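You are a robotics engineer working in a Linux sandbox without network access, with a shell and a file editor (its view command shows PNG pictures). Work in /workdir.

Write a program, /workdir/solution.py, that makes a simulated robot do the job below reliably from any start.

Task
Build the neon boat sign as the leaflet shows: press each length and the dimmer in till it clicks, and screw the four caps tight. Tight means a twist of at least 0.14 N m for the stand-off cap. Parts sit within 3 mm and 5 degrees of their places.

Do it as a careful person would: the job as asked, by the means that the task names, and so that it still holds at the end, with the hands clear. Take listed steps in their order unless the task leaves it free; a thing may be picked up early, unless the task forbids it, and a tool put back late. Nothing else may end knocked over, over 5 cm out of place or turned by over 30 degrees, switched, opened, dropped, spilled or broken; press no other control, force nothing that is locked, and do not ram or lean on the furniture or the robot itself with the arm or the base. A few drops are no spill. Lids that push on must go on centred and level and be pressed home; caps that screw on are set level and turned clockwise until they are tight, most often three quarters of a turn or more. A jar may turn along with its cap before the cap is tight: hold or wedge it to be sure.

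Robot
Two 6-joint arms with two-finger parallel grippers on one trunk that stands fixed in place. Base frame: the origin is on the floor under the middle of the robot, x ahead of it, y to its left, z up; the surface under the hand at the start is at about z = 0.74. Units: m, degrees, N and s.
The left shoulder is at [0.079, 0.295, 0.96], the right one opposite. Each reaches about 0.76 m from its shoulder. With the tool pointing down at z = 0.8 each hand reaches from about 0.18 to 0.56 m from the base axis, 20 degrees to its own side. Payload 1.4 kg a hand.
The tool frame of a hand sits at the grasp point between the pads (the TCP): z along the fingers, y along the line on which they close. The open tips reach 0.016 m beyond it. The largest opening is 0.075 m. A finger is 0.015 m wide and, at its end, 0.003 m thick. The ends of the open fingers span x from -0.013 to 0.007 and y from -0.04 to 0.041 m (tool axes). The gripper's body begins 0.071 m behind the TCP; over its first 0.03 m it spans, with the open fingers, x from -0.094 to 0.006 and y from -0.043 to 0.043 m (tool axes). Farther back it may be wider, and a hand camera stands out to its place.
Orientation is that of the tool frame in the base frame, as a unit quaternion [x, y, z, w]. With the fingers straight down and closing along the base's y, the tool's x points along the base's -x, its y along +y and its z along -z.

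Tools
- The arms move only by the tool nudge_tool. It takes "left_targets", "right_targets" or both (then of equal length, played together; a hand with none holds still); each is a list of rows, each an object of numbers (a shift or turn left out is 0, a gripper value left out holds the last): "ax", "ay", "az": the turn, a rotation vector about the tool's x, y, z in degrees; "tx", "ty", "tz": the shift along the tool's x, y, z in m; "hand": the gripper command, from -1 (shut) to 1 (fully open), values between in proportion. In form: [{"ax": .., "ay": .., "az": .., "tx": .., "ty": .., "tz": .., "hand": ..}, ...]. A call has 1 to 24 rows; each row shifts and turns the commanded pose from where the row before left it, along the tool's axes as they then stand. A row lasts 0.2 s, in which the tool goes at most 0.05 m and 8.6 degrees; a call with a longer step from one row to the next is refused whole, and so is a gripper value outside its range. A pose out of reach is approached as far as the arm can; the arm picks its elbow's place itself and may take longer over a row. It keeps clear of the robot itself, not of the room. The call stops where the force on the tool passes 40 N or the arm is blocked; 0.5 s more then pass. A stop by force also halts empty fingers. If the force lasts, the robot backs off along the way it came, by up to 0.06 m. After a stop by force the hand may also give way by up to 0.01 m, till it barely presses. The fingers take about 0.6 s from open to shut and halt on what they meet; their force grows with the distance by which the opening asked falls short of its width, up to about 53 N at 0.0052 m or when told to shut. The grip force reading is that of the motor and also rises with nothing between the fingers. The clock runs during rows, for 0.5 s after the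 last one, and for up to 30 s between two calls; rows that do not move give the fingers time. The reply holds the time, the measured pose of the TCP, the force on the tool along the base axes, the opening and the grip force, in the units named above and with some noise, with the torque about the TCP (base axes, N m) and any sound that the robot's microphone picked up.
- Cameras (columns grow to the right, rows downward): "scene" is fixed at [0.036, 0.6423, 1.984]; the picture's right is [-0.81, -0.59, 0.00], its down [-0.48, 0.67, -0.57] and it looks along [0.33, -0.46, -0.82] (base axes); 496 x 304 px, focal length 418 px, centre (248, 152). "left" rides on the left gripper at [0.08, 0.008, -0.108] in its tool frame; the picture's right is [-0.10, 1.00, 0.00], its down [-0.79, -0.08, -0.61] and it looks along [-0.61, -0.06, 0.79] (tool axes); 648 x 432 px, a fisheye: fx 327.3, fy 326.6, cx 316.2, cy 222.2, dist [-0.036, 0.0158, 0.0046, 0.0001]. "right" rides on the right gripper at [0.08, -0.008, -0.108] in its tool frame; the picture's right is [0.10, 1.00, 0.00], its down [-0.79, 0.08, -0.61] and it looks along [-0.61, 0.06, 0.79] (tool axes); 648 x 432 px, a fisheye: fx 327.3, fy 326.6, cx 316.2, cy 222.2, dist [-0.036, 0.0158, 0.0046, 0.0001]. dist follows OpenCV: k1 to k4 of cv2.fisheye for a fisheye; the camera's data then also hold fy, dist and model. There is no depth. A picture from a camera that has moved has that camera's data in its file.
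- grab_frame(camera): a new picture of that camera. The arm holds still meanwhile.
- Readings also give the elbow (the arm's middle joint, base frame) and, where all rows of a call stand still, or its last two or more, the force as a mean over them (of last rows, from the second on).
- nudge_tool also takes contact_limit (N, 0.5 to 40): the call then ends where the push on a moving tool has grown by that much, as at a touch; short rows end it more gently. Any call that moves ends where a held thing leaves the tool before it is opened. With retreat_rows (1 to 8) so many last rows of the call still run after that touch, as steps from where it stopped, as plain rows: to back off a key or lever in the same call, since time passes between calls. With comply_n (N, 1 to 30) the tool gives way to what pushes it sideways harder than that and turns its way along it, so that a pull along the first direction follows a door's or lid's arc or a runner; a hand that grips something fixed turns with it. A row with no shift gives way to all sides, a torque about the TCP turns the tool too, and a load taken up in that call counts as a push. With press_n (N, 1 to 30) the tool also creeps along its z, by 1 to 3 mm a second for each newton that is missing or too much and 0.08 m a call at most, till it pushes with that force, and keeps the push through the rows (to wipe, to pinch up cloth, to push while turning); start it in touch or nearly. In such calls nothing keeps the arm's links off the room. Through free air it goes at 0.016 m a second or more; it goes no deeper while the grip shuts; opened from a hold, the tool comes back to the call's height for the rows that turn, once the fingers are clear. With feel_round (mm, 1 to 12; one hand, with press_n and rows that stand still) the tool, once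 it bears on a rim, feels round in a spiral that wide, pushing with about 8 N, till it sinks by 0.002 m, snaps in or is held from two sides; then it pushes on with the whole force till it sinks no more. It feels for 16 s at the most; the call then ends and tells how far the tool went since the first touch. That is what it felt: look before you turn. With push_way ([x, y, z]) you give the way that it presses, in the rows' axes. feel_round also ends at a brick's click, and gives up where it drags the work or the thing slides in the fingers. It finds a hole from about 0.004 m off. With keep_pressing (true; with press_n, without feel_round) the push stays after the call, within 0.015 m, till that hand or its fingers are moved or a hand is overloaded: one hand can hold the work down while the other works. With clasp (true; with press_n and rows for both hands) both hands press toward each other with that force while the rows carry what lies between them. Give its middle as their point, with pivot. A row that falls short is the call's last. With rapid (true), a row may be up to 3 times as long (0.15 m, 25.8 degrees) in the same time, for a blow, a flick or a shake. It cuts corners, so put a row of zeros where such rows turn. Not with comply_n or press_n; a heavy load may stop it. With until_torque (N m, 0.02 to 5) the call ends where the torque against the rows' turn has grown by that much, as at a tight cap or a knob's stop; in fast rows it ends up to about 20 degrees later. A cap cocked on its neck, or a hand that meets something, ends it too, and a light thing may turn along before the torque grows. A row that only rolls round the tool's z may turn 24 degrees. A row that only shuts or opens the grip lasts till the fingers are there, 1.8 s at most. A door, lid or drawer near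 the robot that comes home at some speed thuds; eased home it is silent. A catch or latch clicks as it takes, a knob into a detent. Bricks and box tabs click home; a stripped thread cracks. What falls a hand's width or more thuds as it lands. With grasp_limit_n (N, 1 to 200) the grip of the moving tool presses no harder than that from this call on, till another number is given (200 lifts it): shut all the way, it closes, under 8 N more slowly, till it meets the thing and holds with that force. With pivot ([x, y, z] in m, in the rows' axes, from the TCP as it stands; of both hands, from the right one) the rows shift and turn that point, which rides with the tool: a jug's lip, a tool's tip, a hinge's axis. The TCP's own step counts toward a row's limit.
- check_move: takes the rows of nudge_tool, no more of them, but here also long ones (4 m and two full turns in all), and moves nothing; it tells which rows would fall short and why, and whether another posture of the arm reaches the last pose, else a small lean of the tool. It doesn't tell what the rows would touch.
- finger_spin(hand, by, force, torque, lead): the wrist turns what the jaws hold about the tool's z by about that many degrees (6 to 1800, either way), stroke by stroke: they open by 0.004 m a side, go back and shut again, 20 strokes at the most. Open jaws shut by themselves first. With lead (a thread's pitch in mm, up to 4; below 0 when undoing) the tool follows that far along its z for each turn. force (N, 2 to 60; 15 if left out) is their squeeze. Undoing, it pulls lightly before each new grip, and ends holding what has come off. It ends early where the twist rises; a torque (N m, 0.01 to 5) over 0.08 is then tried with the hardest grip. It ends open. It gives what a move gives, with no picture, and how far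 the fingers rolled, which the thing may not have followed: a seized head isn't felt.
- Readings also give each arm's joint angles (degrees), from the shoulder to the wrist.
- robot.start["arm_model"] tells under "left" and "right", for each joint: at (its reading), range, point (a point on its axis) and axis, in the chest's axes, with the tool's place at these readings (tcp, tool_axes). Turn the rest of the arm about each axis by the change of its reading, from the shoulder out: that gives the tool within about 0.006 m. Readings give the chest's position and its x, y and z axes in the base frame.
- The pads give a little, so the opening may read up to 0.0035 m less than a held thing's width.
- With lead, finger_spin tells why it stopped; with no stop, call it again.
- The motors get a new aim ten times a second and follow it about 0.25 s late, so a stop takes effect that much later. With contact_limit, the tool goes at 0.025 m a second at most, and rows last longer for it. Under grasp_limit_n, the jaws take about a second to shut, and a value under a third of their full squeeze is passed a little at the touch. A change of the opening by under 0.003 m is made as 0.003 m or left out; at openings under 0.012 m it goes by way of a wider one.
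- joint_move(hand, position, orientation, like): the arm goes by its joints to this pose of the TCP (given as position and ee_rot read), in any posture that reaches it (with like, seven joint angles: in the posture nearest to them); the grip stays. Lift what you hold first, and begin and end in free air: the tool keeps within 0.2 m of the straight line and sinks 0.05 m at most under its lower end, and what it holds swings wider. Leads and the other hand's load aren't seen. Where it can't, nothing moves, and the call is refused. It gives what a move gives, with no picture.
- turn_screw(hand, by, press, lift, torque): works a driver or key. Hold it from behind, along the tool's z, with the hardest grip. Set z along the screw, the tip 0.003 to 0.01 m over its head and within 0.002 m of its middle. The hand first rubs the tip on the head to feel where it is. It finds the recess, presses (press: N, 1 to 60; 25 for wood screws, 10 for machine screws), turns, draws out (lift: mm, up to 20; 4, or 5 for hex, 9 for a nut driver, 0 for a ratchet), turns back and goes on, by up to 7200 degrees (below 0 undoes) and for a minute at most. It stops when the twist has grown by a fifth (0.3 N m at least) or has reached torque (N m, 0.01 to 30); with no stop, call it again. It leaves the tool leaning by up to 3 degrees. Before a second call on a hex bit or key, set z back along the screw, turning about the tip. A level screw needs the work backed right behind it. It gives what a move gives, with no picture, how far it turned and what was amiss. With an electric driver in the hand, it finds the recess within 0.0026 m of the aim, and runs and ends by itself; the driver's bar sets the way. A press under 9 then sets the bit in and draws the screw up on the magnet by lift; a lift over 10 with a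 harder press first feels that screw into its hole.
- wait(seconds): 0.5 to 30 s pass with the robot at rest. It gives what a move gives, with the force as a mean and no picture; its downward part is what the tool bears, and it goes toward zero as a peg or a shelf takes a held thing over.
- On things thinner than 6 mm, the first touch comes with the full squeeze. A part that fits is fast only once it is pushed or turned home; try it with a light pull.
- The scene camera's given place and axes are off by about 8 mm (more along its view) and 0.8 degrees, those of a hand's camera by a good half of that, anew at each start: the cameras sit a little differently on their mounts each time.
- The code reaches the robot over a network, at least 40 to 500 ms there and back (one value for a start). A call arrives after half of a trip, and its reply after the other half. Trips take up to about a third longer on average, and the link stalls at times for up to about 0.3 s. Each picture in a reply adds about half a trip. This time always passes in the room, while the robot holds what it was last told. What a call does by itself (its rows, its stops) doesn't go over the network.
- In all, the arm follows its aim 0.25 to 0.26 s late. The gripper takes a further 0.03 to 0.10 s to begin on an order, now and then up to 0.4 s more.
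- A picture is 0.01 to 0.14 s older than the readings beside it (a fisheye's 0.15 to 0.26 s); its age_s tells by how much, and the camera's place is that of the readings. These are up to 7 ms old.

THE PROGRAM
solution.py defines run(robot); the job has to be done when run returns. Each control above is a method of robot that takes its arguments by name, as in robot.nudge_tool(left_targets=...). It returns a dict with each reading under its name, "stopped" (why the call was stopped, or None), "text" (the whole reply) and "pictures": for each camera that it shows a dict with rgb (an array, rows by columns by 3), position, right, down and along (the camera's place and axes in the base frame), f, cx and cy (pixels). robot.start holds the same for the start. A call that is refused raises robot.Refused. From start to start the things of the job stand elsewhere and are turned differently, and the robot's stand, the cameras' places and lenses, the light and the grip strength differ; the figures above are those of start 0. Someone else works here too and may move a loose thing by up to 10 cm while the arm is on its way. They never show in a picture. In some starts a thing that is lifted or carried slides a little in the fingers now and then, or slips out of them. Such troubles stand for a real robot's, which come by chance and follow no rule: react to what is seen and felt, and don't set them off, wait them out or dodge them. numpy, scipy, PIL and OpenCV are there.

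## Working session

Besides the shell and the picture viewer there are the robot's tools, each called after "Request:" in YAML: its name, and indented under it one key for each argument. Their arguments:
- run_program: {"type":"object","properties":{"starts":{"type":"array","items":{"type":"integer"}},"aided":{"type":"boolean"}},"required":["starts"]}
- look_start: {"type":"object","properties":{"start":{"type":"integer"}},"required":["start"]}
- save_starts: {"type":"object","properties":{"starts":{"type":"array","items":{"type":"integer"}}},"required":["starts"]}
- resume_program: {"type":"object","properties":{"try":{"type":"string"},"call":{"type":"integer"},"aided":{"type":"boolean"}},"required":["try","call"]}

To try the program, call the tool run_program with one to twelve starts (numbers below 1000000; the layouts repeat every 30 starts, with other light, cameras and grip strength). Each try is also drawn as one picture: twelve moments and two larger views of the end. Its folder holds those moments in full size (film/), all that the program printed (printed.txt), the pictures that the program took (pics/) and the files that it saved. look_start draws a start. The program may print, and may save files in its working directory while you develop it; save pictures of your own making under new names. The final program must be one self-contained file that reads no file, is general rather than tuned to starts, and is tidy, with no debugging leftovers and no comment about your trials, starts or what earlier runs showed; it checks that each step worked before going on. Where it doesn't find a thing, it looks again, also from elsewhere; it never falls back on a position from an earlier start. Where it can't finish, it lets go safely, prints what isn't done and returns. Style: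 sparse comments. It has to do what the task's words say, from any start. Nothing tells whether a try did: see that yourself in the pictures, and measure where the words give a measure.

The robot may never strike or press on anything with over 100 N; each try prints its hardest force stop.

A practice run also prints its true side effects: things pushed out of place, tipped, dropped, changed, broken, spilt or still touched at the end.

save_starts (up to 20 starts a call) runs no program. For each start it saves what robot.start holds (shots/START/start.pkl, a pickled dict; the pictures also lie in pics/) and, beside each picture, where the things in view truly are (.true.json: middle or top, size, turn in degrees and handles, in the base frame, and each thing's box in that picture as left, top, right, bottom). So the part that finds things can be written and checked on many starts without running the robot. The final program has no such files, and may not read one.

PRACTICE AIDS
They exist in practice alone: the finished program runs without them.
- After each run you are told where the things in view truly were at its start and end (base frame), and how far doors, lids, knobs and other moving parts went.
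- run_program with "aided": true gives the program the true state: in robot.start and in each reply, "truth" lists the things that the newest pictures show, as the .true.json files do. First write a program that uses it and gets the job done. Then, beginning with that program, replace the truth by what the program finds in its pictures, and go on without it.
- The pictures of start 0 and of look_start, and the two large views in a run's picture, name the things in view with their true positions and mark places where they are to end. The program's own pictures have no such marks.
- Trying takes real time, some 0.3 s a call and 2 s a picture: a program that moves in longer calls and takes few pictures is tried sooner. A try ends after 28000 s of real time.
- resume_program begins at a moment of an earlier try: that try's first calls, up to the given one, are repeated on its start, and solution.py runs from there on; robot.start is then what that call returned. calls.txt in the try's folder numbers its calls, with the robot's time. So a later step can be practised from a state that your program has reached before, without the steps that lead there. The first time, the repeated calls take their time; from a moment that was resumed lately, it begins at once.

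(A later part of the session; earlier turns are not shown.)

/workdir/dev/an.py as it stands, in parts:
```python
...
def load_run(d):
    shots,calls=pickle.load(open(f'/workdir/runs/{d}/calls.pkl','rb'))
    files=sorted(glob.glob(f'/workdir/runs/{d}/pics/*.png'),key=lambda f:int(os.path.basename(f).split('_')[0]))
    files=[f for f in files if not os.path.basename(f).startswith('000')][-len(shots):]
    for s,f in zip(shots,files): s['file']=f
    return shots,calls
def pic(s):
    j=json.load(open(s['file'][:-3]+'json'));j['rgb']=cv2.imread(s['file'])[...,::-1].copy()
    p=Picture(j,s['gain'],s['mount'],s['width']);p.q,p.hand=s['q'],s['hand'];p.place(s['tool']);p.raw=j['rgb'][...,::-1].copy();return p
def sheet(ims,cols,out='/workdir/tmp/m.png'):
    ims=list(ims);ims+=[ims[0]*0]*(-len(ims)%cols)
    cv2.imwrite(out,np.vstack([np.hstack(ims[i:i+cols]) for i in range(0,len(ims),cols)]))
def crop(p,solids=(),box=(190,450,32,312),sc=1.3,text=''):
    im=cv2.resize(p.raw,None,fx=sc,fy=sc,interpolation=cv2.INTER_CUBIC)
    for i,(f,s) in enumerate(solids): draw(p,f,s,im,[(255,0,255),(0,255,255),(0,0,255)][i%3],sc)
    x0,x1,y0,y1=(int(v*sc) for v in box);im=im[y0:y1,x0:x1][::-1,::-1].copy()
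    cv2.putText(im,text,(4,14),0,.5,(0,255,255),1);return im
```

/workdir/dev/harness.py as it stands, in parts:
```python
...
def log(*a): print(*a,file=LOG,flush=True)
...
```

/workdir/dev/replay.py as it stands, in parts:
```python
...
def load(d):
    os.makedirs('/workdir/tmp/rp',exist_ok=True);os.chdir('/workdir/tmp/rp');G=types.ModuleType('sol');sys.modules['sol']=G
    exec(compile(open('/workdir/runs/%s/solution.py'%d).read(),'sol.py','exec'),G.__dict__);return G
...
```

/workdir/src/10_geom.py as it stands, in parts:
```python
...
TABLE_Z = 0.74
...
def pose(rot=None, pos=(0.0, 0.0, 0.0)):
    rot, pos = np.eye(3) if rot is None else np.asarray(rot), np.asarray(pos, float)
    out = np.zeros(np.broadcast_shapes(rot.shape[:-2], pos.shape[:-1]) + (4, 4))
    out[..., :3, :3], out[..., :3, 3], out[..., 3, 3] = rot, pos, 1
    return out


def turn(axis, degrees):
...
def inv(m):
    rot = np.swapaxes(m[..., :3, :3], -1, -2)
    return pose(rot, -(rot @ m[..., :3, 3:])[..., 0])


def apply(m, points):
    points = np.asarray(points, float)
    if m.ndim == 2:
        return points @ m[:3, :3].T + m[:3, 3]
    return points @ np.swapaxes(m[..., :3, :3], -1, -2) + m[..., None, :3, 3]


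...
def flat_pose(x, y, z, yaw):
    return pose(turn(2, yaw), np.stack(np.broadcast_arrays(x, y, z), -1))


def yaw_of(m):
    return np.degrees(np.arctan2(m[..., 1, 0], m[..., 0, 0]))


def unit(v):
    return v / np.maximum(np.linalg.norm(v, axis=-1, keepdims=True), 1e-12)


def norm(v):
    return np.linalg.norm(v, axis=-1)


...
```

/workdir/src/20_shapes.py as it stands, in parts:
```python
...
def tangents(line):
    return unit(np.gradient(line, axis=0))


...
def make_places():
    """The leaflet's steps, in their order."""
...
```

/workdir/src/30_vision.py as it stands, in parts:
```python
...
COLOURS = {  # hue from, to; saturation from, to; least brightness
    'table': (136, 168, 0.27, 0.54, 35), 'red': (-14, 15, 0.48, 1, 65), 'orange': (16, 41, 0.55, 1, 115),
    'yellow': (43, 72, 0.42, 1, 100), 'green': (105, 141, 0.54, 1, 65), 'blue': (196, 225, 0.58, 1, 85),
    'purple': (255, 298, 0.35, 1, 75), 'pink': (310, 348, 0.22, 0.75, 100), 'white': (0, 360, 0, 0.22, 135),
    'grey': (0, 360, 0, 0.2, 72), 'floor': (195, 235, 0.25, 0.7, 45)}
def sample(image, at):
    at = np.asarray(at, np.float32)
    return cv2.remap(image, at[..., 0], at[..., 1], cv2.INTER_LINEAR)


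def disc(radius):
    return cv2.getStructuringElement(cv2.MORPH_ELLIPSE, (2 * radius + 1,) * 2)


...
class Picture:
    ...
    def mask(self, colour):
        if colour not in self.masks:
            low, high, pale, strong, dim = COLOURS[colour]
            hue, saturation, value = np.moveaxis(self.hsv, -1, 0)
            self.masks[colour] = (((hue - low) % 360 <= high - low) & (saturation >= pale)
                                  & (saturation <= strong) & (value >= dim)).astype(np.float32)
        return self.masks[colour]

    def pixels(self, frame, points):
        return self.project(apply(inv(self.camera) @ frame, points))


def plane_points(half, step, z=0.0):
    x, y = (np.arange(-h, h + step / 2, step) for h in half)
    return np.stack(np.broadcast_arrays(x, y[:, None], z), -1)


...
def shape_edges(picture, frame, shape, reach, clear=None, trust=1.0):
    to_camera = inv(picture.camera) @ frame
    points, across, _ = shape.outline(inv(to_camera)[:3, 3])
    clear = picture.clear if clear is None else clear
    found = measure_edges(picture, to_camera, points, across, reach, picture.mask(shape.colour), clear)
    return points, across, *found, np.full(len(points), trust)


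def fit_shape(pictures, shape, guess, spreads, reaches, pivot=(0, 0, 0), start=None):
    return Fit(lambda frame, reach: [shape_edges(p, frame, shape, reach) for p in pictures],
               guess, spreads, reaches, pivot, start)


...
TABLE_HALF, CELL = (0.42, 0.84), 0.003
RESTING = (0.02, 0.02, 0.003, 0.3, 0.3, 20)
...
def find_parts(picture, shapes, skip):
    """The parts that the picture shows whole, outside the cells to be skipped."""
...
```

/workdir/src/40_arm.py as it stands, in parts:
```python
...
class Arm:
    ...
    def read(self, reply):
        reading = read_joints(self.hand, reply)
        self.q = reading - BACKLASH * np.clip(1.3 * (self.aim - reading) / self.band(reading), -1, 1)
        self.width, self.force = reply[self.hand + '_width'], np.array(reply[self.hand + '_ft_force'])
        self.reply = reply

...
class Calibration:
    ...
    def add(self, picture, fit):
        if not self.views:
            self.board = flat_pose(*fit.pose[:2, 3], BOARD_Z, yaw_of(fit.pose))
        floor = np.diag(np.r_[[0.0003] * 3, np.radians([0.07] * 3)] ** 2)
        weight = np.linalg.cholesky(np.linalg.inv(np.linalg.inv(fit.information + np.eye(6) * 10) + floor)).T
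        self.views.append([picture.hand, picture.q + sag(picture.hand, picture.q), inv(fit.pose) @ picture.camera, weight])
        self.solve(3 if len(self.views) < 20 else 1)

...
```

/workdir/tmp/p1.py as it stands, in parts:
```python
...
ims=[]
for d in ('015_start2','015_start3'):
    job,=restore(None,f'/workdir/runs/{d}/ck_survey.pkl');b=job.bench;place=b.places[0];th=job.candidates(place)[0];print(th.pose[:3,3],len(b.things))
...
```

```bash
cd /workdir; cat dev/sub.py dev/plantest.py dev/load.py dev/build.py dev/truth.py; python3 - <<'E'
exec(open('dev/an.py').read())
for r in ('015_start0','015_start4'):
    L=open('runs/%s/log.txt'%r).read().splitlines()
    for i,l in enumerate(L):
        if l.startswith('MOVE') and ('deck' in l or 'pennant' in l): print(r,l[:150]);print('   ',L[i+1][:120]);print('   ',[x[:60] for x in L[i+1:i+8] if 'hold pic' in x][:1])
E
```

```text
def sub(f,*pairs):
    s=open(f).read()
    for a,b in zip(pairs[::2],pairs[1::2]):
        assert s.count(a)==1,(f,a,s.count(a));s=s.replace(a,b)
    open(f,'w').write(s)
exec(open('/workdir/dev/load.py').read());exec(open('/workdir/dev/truth.py').read())
class R: pass
def setup(s,seed=0):
    r=R();r.start=pickle.load(open(f'/workdir/shots/{s}/start.pkl','rb'))
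    arms={h:Arm(r,h) for h in SIDE};cal=Calibration(arms);th=things(s);b=[t for t in th if 'board' in t['name']][0]
    cal.board=flat_pose(*b['centre'][:2],BOARD_Z,b['yaw']);bench=Bench(cal);rng=np.random.default_rng(s+seed)
    sh={p.shape.name:p.shape for p in bench.places}
    for t in th:
        n=t['name'].replace('neon ','')
        if n not in sh: continue
        k=sh[n];yaw=t['yaw']+(90 if n in('mast','dimmer') else 0)
        if t['tilt']>45: k=k.on_side;yaw+=180*rng.integers(2)
        mid=(k.points.max(0)+k.points.min(0))/2*[1,1,0]
        bench.things.append(Thing(k,flat_pose(*t['centre'][:2],TABLE_Z,yaw)@pose(None,-mid),.3))
    c=bench.cells;near=min(apply(t.pose,t.shape.points)[:,0].min() for t in bench.things)-.015
    near=min(near,apply(cal.board,grid((-.18,.18),(-.135,.135),(0,)))[:,0].min()-.02)
    leaf=(c[...,0]>b['centre'][0]+.24)&(abs(c[...,1]-b['centre'][1]-.03)<.17)&~bench.near_things(.03)
    bench.bare=(c[...,0]>near)&(abs(c[...,1]-b['centre'][1])<.62)&~leaf;bench.open=~leaf;bench.pale=leaf
    while sum(t.shape.name=='cap' for t in bench.things)<4:
        p=np.array([rng.uniform(near+.03,.72),rng.uniform(-.65,-.1),TABLE_Z])
        if norm(p[:2]-[.06,-.3])<.69 and bench.off_board(p)>.03 and min(norm(apply(t.pose,t.shape.line)-p).min() for t in bench.things)>.04 and not(p[0]>b['centre'][0]+.2 and abs(p[1]-b['centre'][1]-.03)<.2):
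            bench.things.append(Thing(sh['cap'],pose(None,p),.3))
    return bench,list(arms.values())
if __name__=='__main__':
  for s in map(int,sys.argv[1:]):
    bench,arms=setup(s);out=[];t0=time.time();n=0
    for place in bench.places:
        th=[t for t in bench.things if t.shape.upright is place.shape]
        th=min(th,key=lambda t:norm(t.pose[:3,3]-(bench.board@place.seat)[:3,3]));o=''
        for k in range(5):
            pl=Planner(bench,arms,th,place);m=pl.best();n+=1
            if m is None: o+='NONE' if any(np.isfinite(c).any() for c in pl.seat_costs.values()) else 'NOSEAT';break
            h=m.arm.hand[0]
            if m.spot is None:
                c,seat,short=rate_seats(bench,pl.relief,m.arm,place,m.hold[None]);lean=angle_between(seat[0,:3,2],UP)
                o+='%s%.0f'%(h,m.cost)+('s'*int(short[0]>0))+('/%.0f'%lean if lean>1 else '');break
            o+=h+('F' if m.flip else 'M')+('%.0f'%m.cost if m.cost>9 else '')+'>';th.pose=m.spot
            if m.flip: th.shape=th.shape.upright
        else: o+='LOOP'
        bench.things.remove(th);place.state='seated';out.append(place.shape.name[:4]+':'+o)
    print(s,n,'%.0fs'%(time.time()-t0),' '.join(out),flush=True)
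import glob,pickle,time,sys,json
for _f in sorted(glob.glob('/workdir/src/*.py')):
    exec(compile(open(_f).read(),_f,'exec'))
np.set_printoptions(precision=3,suppress=True,linewidth=200)
def draw(picture,frame,shape,im,col=(255,0,255),sc=1):
    pts,_,_=shape.outline(apply(inv(frame),picture.camera[:3,3]))
    for u in picture.pixels(frame,pts): cv2.circle(im,tuple(int(round(c*16)) for c in (u+.5)*sc-.5),12,col,-1,cv2.LINE_AA,4)
import sys,glob
s='\n\n'.join(open(f).read().rstrip()+'\n' for f in sorted(glob.glob('/workdir/src/*.py')))
if not sys.argv[1:]: s=''.join(l for l in s.splitlines(True) if not l.rstrip().endswith('#dbg'))
for f in sys.argv[1:]: s+='\n\n'+open(f).read()
open('/workdir/solution.py','w').write(s);compile(s,'s','exec');print(len(s.splitlines()),'lines')
import json,numpy as np
def things(s):
    out={}
    for c in ('scene','left','right'):
        for t in json.load(open(f'/workdir/shots/{s}/pics/000_{c}.true.json'))['things']:
            out[(t['name'],tuple(t['centre']))]=t
    return list(out.values())
015_start0 MOVE deck line left cost 4.5 spot [0.39 0.5 ] flip True from [0.46 0.21] hold [-0.55 -1.51 19.29] tilt 7 t 1023.8 call 589
      spot deck line 63 0.94 sd 0.5 True [-0.    0.88  1.93 -0.05  0.07  0.05]
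    ['  hold pic 194 w 14.0 32 0.97 0.12 [-0.93  0.42  1.56 -1.1  ']
015_start0 MOVE pennant left cost 6.2 spot [0.42 0.31] flip False from [0.75 0.38] hold [19.31  2.09 18.87] tilt 48 t 1431.3 call 815
      spot pennant 33 1.00 sd 3.2 True [ 8.69 -0.82  0.39 -0.03 -0.03 -0.05]
    ['  hold pic 255 w 13.7 9 1.00 0.13 [-0.2  -1.1  -0.22 -1.34 -']
015_start0 MOVE pennant left cost 7.3 spot [0.42 0.34] flip True from [0.41 0.31] hold [-3.45 -3.31 20.28] tilt 14 t 1456.3 call 830
      spot pennant 33 1.00 sd 0.9 True [-7.76 -2.21  1.07 -0.02 -0.01 -1.34]
    ['  hold pic 260 w 14.4 16 1.00 0.04 [-0.85  0.55 -1.84  0.84 ']
015_start0 MOVE pennant left cost 4.5 spot None flip False from [0.42 0.33] hold [19.31 -0.   17.8 ] tilt 47 t 1484.4 call 847
      spot pennant 33 1.00 sd 3.5 True [ 5.62 -3.34  0.51 -0.    0.05 -0.58]
    ['  hold pic 265 w 10.5 13 0.87 0.57 [-0.06  0.64 -3.31 -0.03 ']
015_start4 MOVE deck line left cost 3.2 spot [0.51 0.29] flip True from [0.5  0.26] hold [ 0.55 -3.31 20.28] tilt 14 t 493.9 call 335
      spot deck line 54 0.81 sd 0.6 True [ 0.13  0.44 -0.35 -0.02 -0.05 -0.2 ]
    []
015_start4 MOVE deck line left cost 3.2 spot [0.51 0.29] flip True from [0.5  0.26] hold [ 0.55 -3.31 20.28] tilt 14 t 515.2 call 347
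      spot deck line 55 0.82 sd 0.5 True [-1.48  3.5   0.14  0.02  0.1   0.33]
    ['  hold pic 104 w 13.8 33 1.00 0.18 [-0.76  0.54 -2.16  0.54 ']
015_start4 MOVE deck line left cost 2.9 spot [0.54 0.29] flip True from [0.52 0.31] hold [-0.55 -3.31 20.28] tilt 14 t 586.3 call 388
      spot deck line 67 1.00 sd 0.5 True [ 0.43  0.52 -0.84 -0.02  0.02 -0.13]
    ['  hold pic 117 w 15.1 33 1.00 0.02 [ 0.59  0.1  -0.92  1.65 ']
015_start4 MOVE deck line left cost 0.2 spot None flip False from [0.54 0.29] hold [-0.55  0.   18.5 ] tilt 0 t 611.2 call 405
      spot deck line 65 0.97 sd 0.4 False [  2.97 -16.33  -0.19   0.04   0.05   0.34]
    []
```

```bash
cd /workdir; cat > tmp/w1.py <<'E'
exec(open('dev/an.py').read())
P=make_places();sh={p.shape.name:p.shape for p in P}
ims=[]
for r,n,name,xy in (('015_start4',99,'deck line',(.5,.26)),('015_start4',100,'deck line',(.5,.26)),('015_start4',102,'deck line',(.5,.26)),('015_start4',115,'deck line',(.52,.31)),('015_start0',192,'deck line',(.46,.21)),('015_start0',193,'deck line',(.46,.21))):
    shots,calls=load_run(r);s=shots[n];p=pic(s)
    th=find_parts(p,[sh[name]],np.zeros(plane_points(TABLE_HALF,CELL).shape[:2],bool))
    th=[t for t in th if norm(t.pose[:2,3]-xy)<.04]
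    print(r,n,[(t.shape is sh[name],t.pose[:3,3]) for t in th],[ (t['centre'],t['yaw'],t['tilt']) for t in (s['truth']['things'] if isinstance(s['truth'],dict) else s['truth']) if name in t['name']])
    sol=[]
    if th:
        g=flat_pose(*th[0].pose[:2,3],TABLE_Z,yaw_of(th[0].pose));k=sh[name]
        for m in ('white','grey','not'):
            if m=='not': p.masks['not']=1-p.mask('table')
            out=[]
            for s_,g_ in ((k,g),(k.on_side,g),(k.on_side,g@pose(turn(2,180)))):
                s_.colour=m;f=fit_shape([p],s_,g_,RESTING,(8,5,3,3));out.append('%.2f %.2f z%.1f'%(f.share,f.misfit,(f.pose[2,3]-TABLE_Z)*1000));s_.colour='white'
            print('   ',m,out)
        sol=[(th[0].pose,th[0].shape)]
    ims.append(crop(p,sol,box=(170,470,0,300),sc=1.4,text=str(n)))
sheet(ims,3)
E
python3 tmp/w1.py
```

```text
015_start4 99 [] [([0.508, 0.257, 0.746], 81.0, 90)]
015_start4 100 [] [([0.508, 0.257, 0.746], 81.0, 90)]
015_start4 102 [] [([0.511, 0.257, 0.746], 81.0, 90)]
015_start4 115 [] [([0.534, 0.315, 0.746], -32.0, 90)]
015_start0 192 [] [([0.458, 0.213, 0.746], -102.0, 90)]
015_start0 193 [] [([0.458, 0.213, 0.746], -102.0, 90)]
```

View /workdir/tmp/m.png

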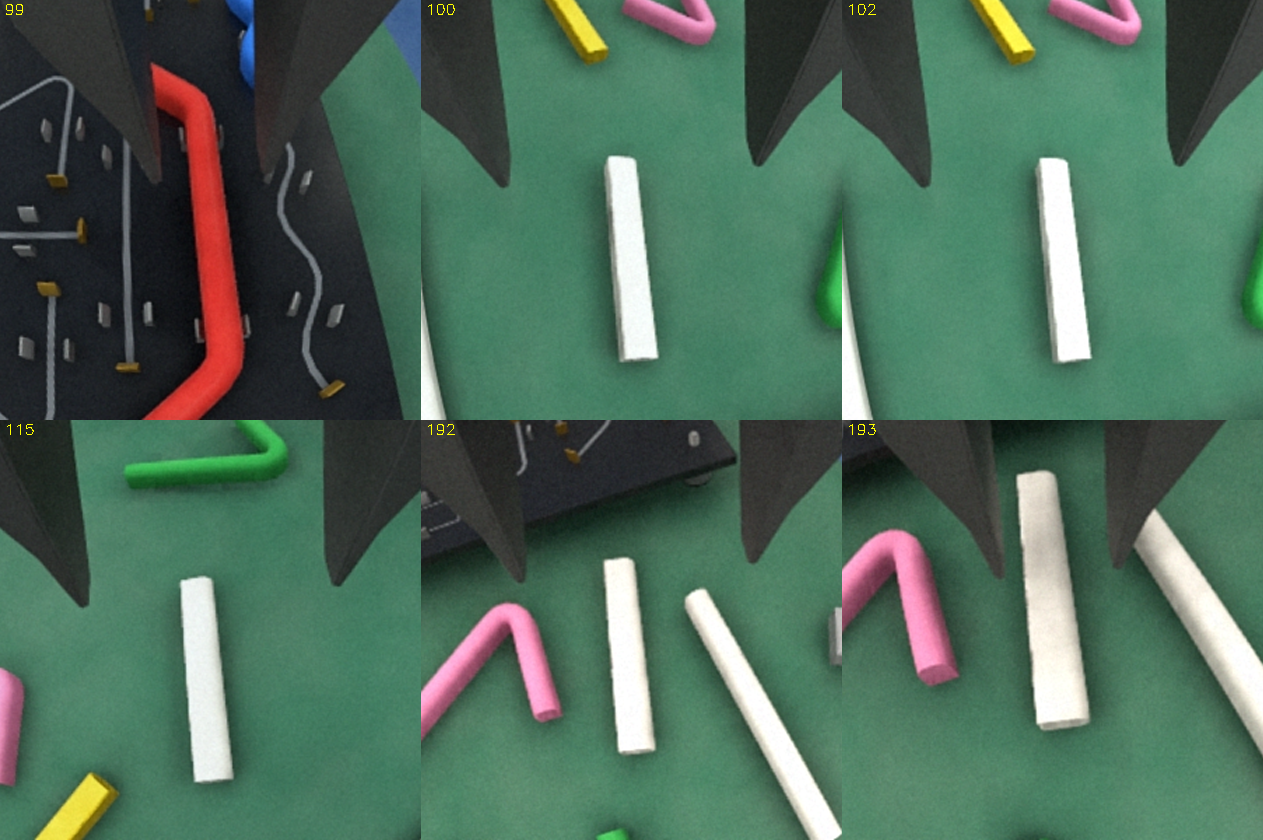

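```bash
cd /workdir; cat > tmp/w2.py <<'E'
exec(open('dev/an.py').read())
P=make_places();sh={p.shape.name:p.shape for p in P}
data=[]
for r in ('015_start0','015_start2','015_start3','015_start4','014_start0','014_start2'):
    shots,calls=load_run(r);seen=set()
    for n,s in enumerate(shots):
        T=s['truth']['things'] if isinstance(s['truth'],dict) else s['truth'] or []
        cam=(s['tool']@s['mount'])[:3,3]
        L=[t for t in T if t['tilt']>80 and t['centre'][2]<.75 and t['name'].replace('neon ','') in sh and norm(cam-t['centre'])<.33]
        key=tuple((cam*50).round())
        if not L or key in seen: continue
        seen.add(key);p=pic(s)
        for t in L:
            k=sh[t['name'].replace('neon ','')]
            th=[x for x in find_parts(p,[k,sh['cap']],np.zeros(plane_points(TABLE_HALF,CELL).shape[:2],bool)) if x.shape.upright is k and norm(x.pose[:2,3]-t['centre'][:2])<.03]
            if th: data.append((r,n,k.name,th[0].pose,t))
pickle.dump(data,open('tmp/lying.pkl','wb'));print(len(data))
E
OMP_NUM_THREADS=1 python3 tmp/w2.py; cat > tmp/w3.py <<'E'
exec(open('dev/an.py').read())
P=make_places();sh={p.shape.name:p.shape for p in P};R={}
for r,n,name,f,t in pickle.load(open('tmp/lying.pkl','rb')):
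    if r not in R: R[r]=load_run(r)[0]
    p=pic(R[r][n]);k=sh[name];yaw=yaw_of(f);yaw+=180*(abs((yaw-t['yaw']+180)%360-180)>90)
    g=flat_pose(*f[:2,3],TABLE_Z,yaw);out=[]
    for s_,g_ in ((k,g),(k.on_side,g),(k.on_side,g@pose(turn(2,180)))):
        F=fit_shape([p],s_,g_,RESTING,(8,5,3,3));out.append(F.misfit*F.visible)
    print(r[2:3]+r[-1],n,name[:6],int(t['yaw']),apply(inv(g),p.camera[:3,3]).round(2),np.round(out,1),'A' if out[1]<out[2] else 'B','UP' if out[0]<min(out[1:]) else '')
E
OMP_NUM_THREADS=1 python3 tmp/w3.py | sort -k3,3 -k1,1 -s | head -90
```

```text
36
50 2 deck l -102 [-0.08 -0.1   0.29] [101.3   4.    7.8] A 
50 150 deck l -102 [-0.14 -0.15  0.22] [30.9  1.5 16.1] A 
50 192 deck l -102 [-0.09 -0.02  0.22] [116.4  29.2  66.6] A 
50 258 deck l 63 [-0.19  0.01  0.21] [128.6  33.2  28.6] B 
54 2 deck l 81 [0.04 0.13 0.29] [90.7 17.8 11.5] B 
54 37 deck l 81 [-0.27  0.08  0.15] [77.7  9.1 25. ] A 
54 89 deck l 81 [0.07 0.2  0.21] [76.2 70.8 84. ] A 
54 91 deck l 81 [0.07 0.2  0.16] [57.6 53.9 58.5] A 
54 100 deck l 81 [-0.07  0.05  0.21] [58.9 66.2 56.9] B 
54 114 deck l -32 [-0.12 -0.11  0.24] [92.8 13.9 27.7] A 
54 115 deck l -32 [-0.07 -0.05  0.21] [118.2  24.6  38.3] A 
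54 120 deck l 30 [-0.08  0.02  0.21] [117.9  22.2  14. ] B 
54 13 horizo 179 [ 0.17 -0.03  0.28] [150.3   8.5  16.8] A 
54 111 horizo 179 [0.16 0.07 0.19] [104.   18.8  22. ] A 
50 192 long g 115 [0.18 0.13 0.22] [56.6  6.9 15.1] A 
50 193 long g 115 [0.17 0.12 0.15] [28.9  1.9 23.6] A 
50 194 long g 115 [0.17 0.12 0.17] [40.6  4.5 22.2] A 
50 200 long g 115 [-0.06  0.29  0.14] [47.  21.6 32.3] A 
52 2 long g -78 [-0.04 -0.13  0.29] [39.3  1.2  2.5] A 
53 2 long g -53 [-0.09 -0.08  0.29] [88.4 13.6 28.2] A 
54 1 long g 106 [0.08 0.12 0.28] [62.  11.1 13.2] A 
54 114 long g 106 [-0.1   0.17  0.24] [29.7 15.3 18.8] A 
54 120 long g 106 [-0.15  0.08  0.21] [89.7 10.6 14.1] A 
50 258 pennan -151 [ 0.09 -0.06  0.21] [54.6  3.1 13.8] A 
50 259 pennan -151 [ 0.08 -0.05  0.15] [73.2  4.4 30.3] A 
54 2 pennan 83 [-0.11  0.01  0.29] [54.4  8.4  5.2] B 
54 110 pennan 83 [0.11 0.17 0.25] [14.6  2.5  7. ] A 
54 114 pennan 83 [-0.14  0.01  0.24] [60.7  4.6  6.4] A 
54 120 pennan 83 [-0.15 -0.09  0.21] [49.3  1.  11.5] A 
50 1 short  7 [-0.19  0.05  0.28] [42.4  2.9  4.8] A 
50 150 short  7 [-0.21 -0.02  0.22] [62.8  4.4 14.5] A 
52 1 short  54 [-0.04  0.15  0.28] [27.1  5.4  6.4] A 
52 2 short  54 [-0.15  0.05  0.29] [49.9  6.5  3.9] B 
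54 108 short  143 [-0.03  0.2   0.25] [3.9 0.8 2.1] A 
54 109 short  143 [0.04 0.11 0.26] [42.9  6.1 10. ] A 
54 110 short  143 [ 0.12 -0.03  0.25] [63.2  3.7 12. ] A 
```

```bash
cd /workdir; cat > tmp/w4.py <<'E'
exec(open('dev/an.py').read())
P=make_places();sh={p.shape.name:p.shape for p in P};R={};ims=[]
for r,n,name,f,t in pickle.load(open('tmp/lying.pkl','rb')):
    if (r[-1],n,name[:4]) not in (('4',100,'deck'),('0',192,'deck'),('4',89,'deck'),('4',111,'hori'),('4',115,'deck'),('0',200,'long')): continue
    if r not in R: R[r]=load_run(r)[0]
    p=pic(R[r][n]);k=sh[name];yaw=yaw_of(f);yaw+=180*(abs((yaw-t['yaw']+180)%360-180)>90)
    g=flat_pose(*f[:2,3],TABLE_Z,yaw)
    F=fit_shape([p],k.on_side,g,RESTING,(8,5,3,3))
    pts,ac,off,size,found,vis,_=shape_edges(p,F.pose,k.on_side,3)
    px=p.pixels(F.pose,pts);px2=p.pixels(F.pose,pts+ac*(off*size)[:,None]);sc=4
    im=cv2.resize(p.raw,None,fx=sc,fy=sc,interpolation=cv2.INTER_CUBIC)
    for a,b,fo in zip(px,px2,found):
        cv2.circle(im,tuple(np.int32((a+.5)*sc)),2,(255,0,255) if fo else (0,0,0),-1)
        if fo: cv2.circle(im,tuple(np.int32((b+.5)*sc)),1,(0,0,255),-1)
    c=px.mean(0)*sc;ims.append(cv2.getRectSubPix(im,(420,560),tuple(map(float,c))));print(n,F.pose[:3,3],t['centre'])
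sheet(ims,3)
E
python3 tmp/w4.py
```

```text
192 [0.46 0.21 0.74] [0.458, 0.213, 0.746]
200 [0.65 0.19 0.74] [0.649, 0.191, 0.746]
89 [0.5  0.26 0.74] [0.508, 0.257, 0.746]
100 [0.5  0.26 0.74] [0.508, 0.257, 0.746]
111 [ 0.53 -0.49  0.74] [0.542, -0.493, 0.746]
115 [0.52 0.31 0.74] [0.534, 0.315, 0.746]
```

View /workdir/tmp/m.png

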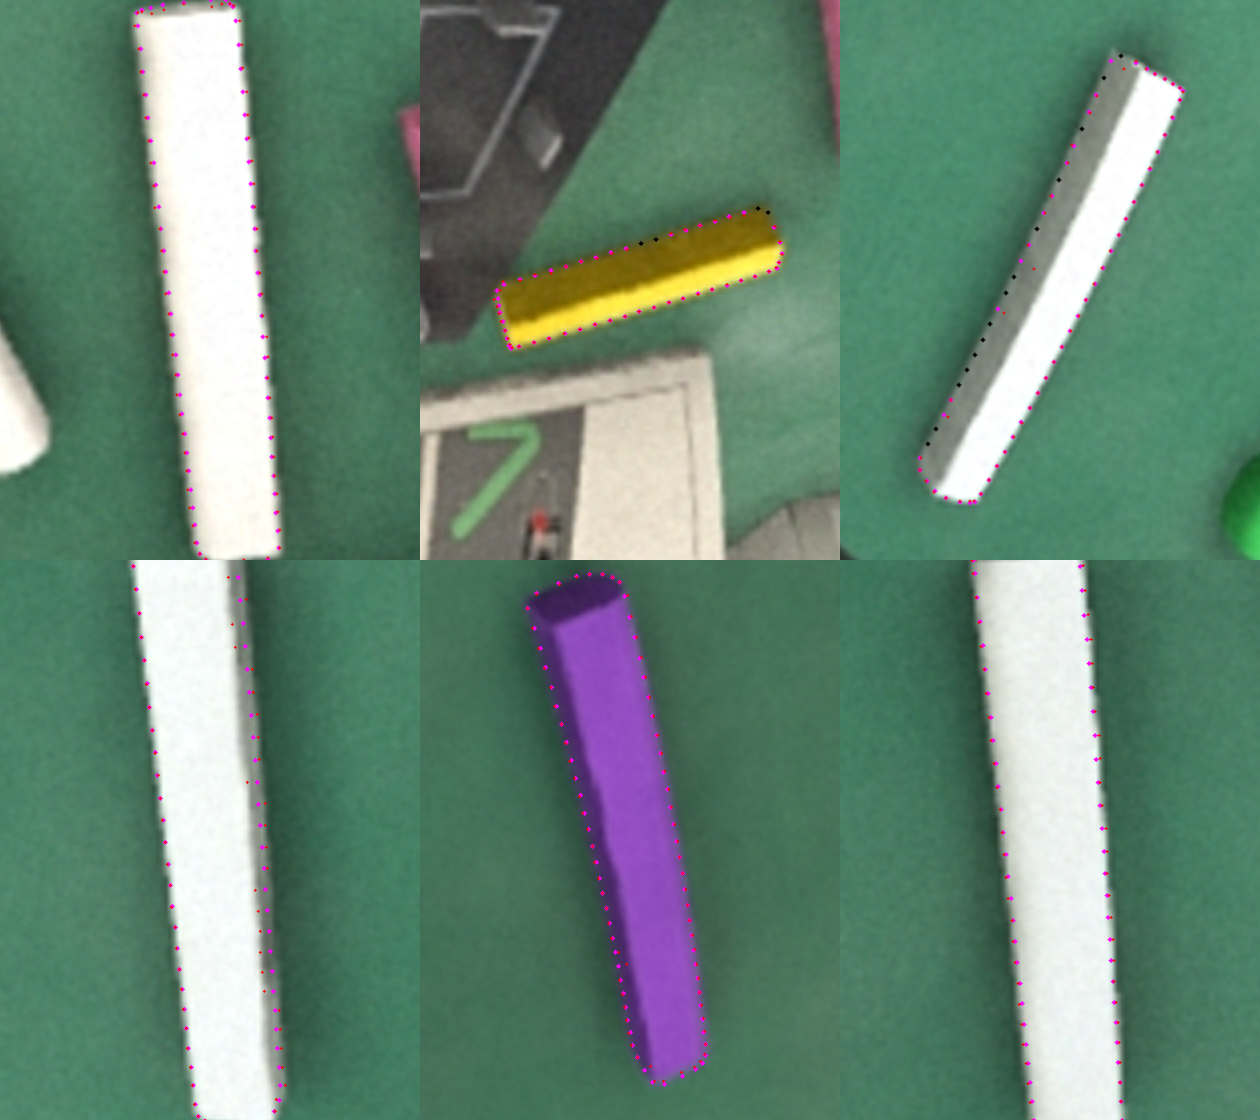

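```bash
cd /workdir; cat > tmp/w5.py <<'E'
exec(open('dev/an.py').read())
P=make_places();sh={p.shape.name:p.shape for p in P};R={};D=[]
for r,n,name,f,t in pickle.load(open('tmp/lying.pkl','rb')):
    if r not in R: R[r]=load_run(r)[0]
    p=pic(R[r][n]);k=sh[name];yaw=yaw_of(f);yaw+=180*(abs((yaw-t['yaw']+180)%360-180)>90)
    D.append((p,p.rgb.copy(),k,flat_pose(*f[:2,3],TABLE_Z,yaw),dict(p.masks),{c:p.mask(c) for c in COLOURS}))
for mask in (0,1):
  for luma,gain in ((1,1),(.5,1.3),(.25,1.6),(.1,1.8)):
    out=[]
    for p,rgb,k,g,_,M in D:
        p.rgb=(rgb-(1-luma)*rgb.mean(-1,keepdims=True))*np.float32(gain);p.masks=dict(M)
        if mask: p.masks[k.colour]=1-M['table']
        o=[]
        for s_,g_ in ((k,g),(k.on_side,g),(k.on_side,g@pose(turn(2,180)))):
            F=fit_shape([p],s_,g_,RESTING,(8,5,3,3));o.append(F.misfit*F.visible)
        out.append(o)
    out=np.array(out);m=out[:,2]-out[:,1]
    print(mask,luma,'mean misfit %.1f'%out[:,1].mean(),'max %.0f'%out[:,1].max(),'wrong',(m<0).sum(),np.sort(m)[:10].round(1),'median margin %.1f'%np.median(m),'up margin %.1f'%(out[:,0]-out[:,1]).min())
E
OMP_NUM_THREADS=1 python3 tmp/w5.py
```

```text
0 1 mean misfit 14.3 max 71 wrong 6 [-9.3 -8.2 -6.2 -4.6 -3.2 -2.6  1.1  1.3  1.3  1.8] median margin 4.6 up margin -7.2
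0 0.5 mean misfit 13.7 max 82 wrong 7 [-12.5 -10.2  -8.5  -3.7  -3.4  -2.8  -0.3   0.7   1.    1. ] median margin 5.8 up margin -1.0
0 0.25 mean misfit 14.1 max 86 wrong 7 [-8.2 -6.6 -6.4 -4.2 -3.1 -3.  -0.4  0.4  0.9  1. ] median margin 6.1 up margin 3.1
0 0.1 mean misfit 14.9 max 87 wrong 9 [-14.4 -12.4 -11.   -6.9  -3.3  -3.2  -1.7  -0.4  -0.    0.6] median margin 6.1 up margin 3.1
1 1 mean misfit 20.0 max 69 wrong 11 [-12.7 -10.8  -9.3  -8.7  -6.5  -6.4  -2.5  -2.   -1.8  -1.1] median margin 5.0 up margin 3.1
1 0.5 mean misfit 20.8 max 71 wrong 11 [-17.1 -12.7 -11.8  -9.6  -4.7  -4.3  -2.5  -1.6  -1.2  -0.3] median margin 4.0 up margin 3.1
1 0.25 mean misfit 21.4 max 74 wrong 11 [-17.3 -13.9 -12.  -10.1  -6.7  -3.8  -3.5  -2.9  -2.2  -1.1] median margin 4.7 up margin 4.4
1 0.1 mean misfit 22.7 max 74 wrong 12 [-18.6 -14.6  -9.8  -9.7  -7.6  -7.5  -5.6  -3.6  -2.3  -1.4] median margin 4.5 up margin 5.1
```

```bash
cd /workdir; cat > tmp/w6.py <<'E'
exec(open('dev/an.py').read())
P=make_places();sh={p.shape.name:p.shape for p in P};R={}
def shading(picture,frame,shape):
    rings=shape.rings[1:-1:2];around=np.roll(rings,-1,1)-rings
    normals=unit(np.cross(around,tangents(shape.line)[1:-1:2,None]))
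    t=np.array([.17,.5,.83])[:,None,None,None]
    pts=(rings+t*around).reshape(-1,3);n=np.broadcast_to(normals,(3,)+normals.shape).reshape(-1,3);w=np.broadcast_to(norm(around),(3,)+around.shape[:2]).ravel()
    eye=apply(inv(frame),picture.camera[:3,3]);cos=np.sum(unit(eye-pts)*n,1)
    at=picture.pixels(frame,pts)[None]
    keep=(cos>.1)&(sample(cv2.erode(1-picture.mask('table'),disc(ER))*picture.clear,at)[0]>.99)
    v=sample(picture.hsv[...,2],at)[0][keep];W=np.sqrt(w*cos.clip(0))[keep];A=np.c_[n,np.ones(len(n))][keep]
    r=(v-A@np.linalg.lstsq(A*W[:,None],v*W,rcond=1e-3)[0])*W
    return norm(r)/norm(W)
rows=[]
for r,n,name,f,t in pickle.load(open('tmp/lying.pkl','rb')):
    if r not in R: R[r]=load_run(r)[0]
    p=pic(R[r][n]);k=sh[name];yaw=yaw_of(f);yaw+=180*(abs((yaw-t['yaw']+180)%360-180)>90)
    g=flat_pose(*f[:2,3],TABLE_Z,yaw);o=[];s=[];ER=1
    for s_,g_ in ((k.on_side,g),(k.on_side,g@pose(turn(2,180)))):
        F=fit_shape([p],s_,g_,RESTING,(8,5,3,3));o.append(F.misfit*F.visible);s.append(shading(p,F.pose,s_))
    c=apply(inv(g),p.camera[:3,3])
    rows.append((np.degrees(np.arctan2(c[1],c[2])),name[:5],n,round(norm(c),2),round(o[1]-o[0],1),np.round(s,1),round(np.log(s[1]/s[0]),2)))
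for x in sorted(rows,key=lambda x:x[0]): print('%.0f'%x[0],*x[1:])
E
OMP_NUM_THREADS=1 python3 tmp/w6.py
```

```text
-34 deck  150 0.3 14.5 [10.7 24.7] 0.84
-25 deck  114 0.29 13.9 [ 8.  15.5] 0.65
-24 long  2 0.33 1.3 [12.  15.4] 0.25
-24 penna 120 0.28 10.5 [13.1 19.9] 0.42
-19 deck  2 0.32 3.8 [11.1 12.8] 0.15
-18 penna 259 0.17 25.8 [ 9.4 15.6] 0.51
-16 long  2 0.32 14.6 [12.5 12.7] 0.02
-16 penna 258 0.24 10.7 [10.7 13.6] 0.24
-13 deck  115 0.22 13.6 [6.2 9.9] 0.46
-6 short 110 0.28 8.4 [7.  5.1] -0.31
-5 deck  192 0.24 37.4 [6.1 9.3] 0.41
-5 horiz 13 0.33 8.3 [10.7 10.5] -0.02
-5 short 150 0.31 10.0 [9.2 6.8] -0.3
2 deck  258 0.28 -4.6 [6.8 9.7] 0.35
2 penna 2 0.31 -3.2 [ 9.9 13. ] 0.28
3 penna 114 0.28 1.8 [ 7.5 13.7] 0.6
6 deck  120 0.22 -8.2 [ 4.5 10.5] 0.84
9 short 2 0.33 -2.6 [10.  14.8] 0.39
11 short 1 0.34 1.9 [ 9.3 13.3] 0.36
15 deck  100 0.23 -9.3 [16.1 12.3] -0.26
20 horiz 111 0.26 3.2 [13.8 15.4] 0.11
20 long  120 0.27 3.5 [18.2 18. ] -0.01
23 short 109 0.28 3.9 [17.  17.5] 0.03
24 deck  2 0.33 -6.2 [19.7 14.2] -0.33
24 long  1 0.31 2.2 [22.6 15.8] -0.36
28 deck  37 0.32 15.8 [27.1 22. ] -0.21
28 short 1 0.32 1.1 [19.6 13. ] -0.41
30 long  192 0.31 8.2 [18.9 14.2] -0.28
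34 penna 110 0.33 4.5 [21.5 19.7] -0.09
34 long  194 0.27 17.8 [20.6 16.2] -0.24
35 long  114 0.31 3.4 [22.4 18.2] -0.21
39 short 108 0.33 1.3 [22.2 17.4] -0.25
39 long  193 0.26 21.7 [21.5 15.7] -0.31
43 deck  89 0.3 13.1 [29.1 18.9] -0.43
50 deck  91 0.26 4.7 [31.2 17.3] -0.59
65 long  200 0.33 10.7 [27.  15.5] -0.56
```

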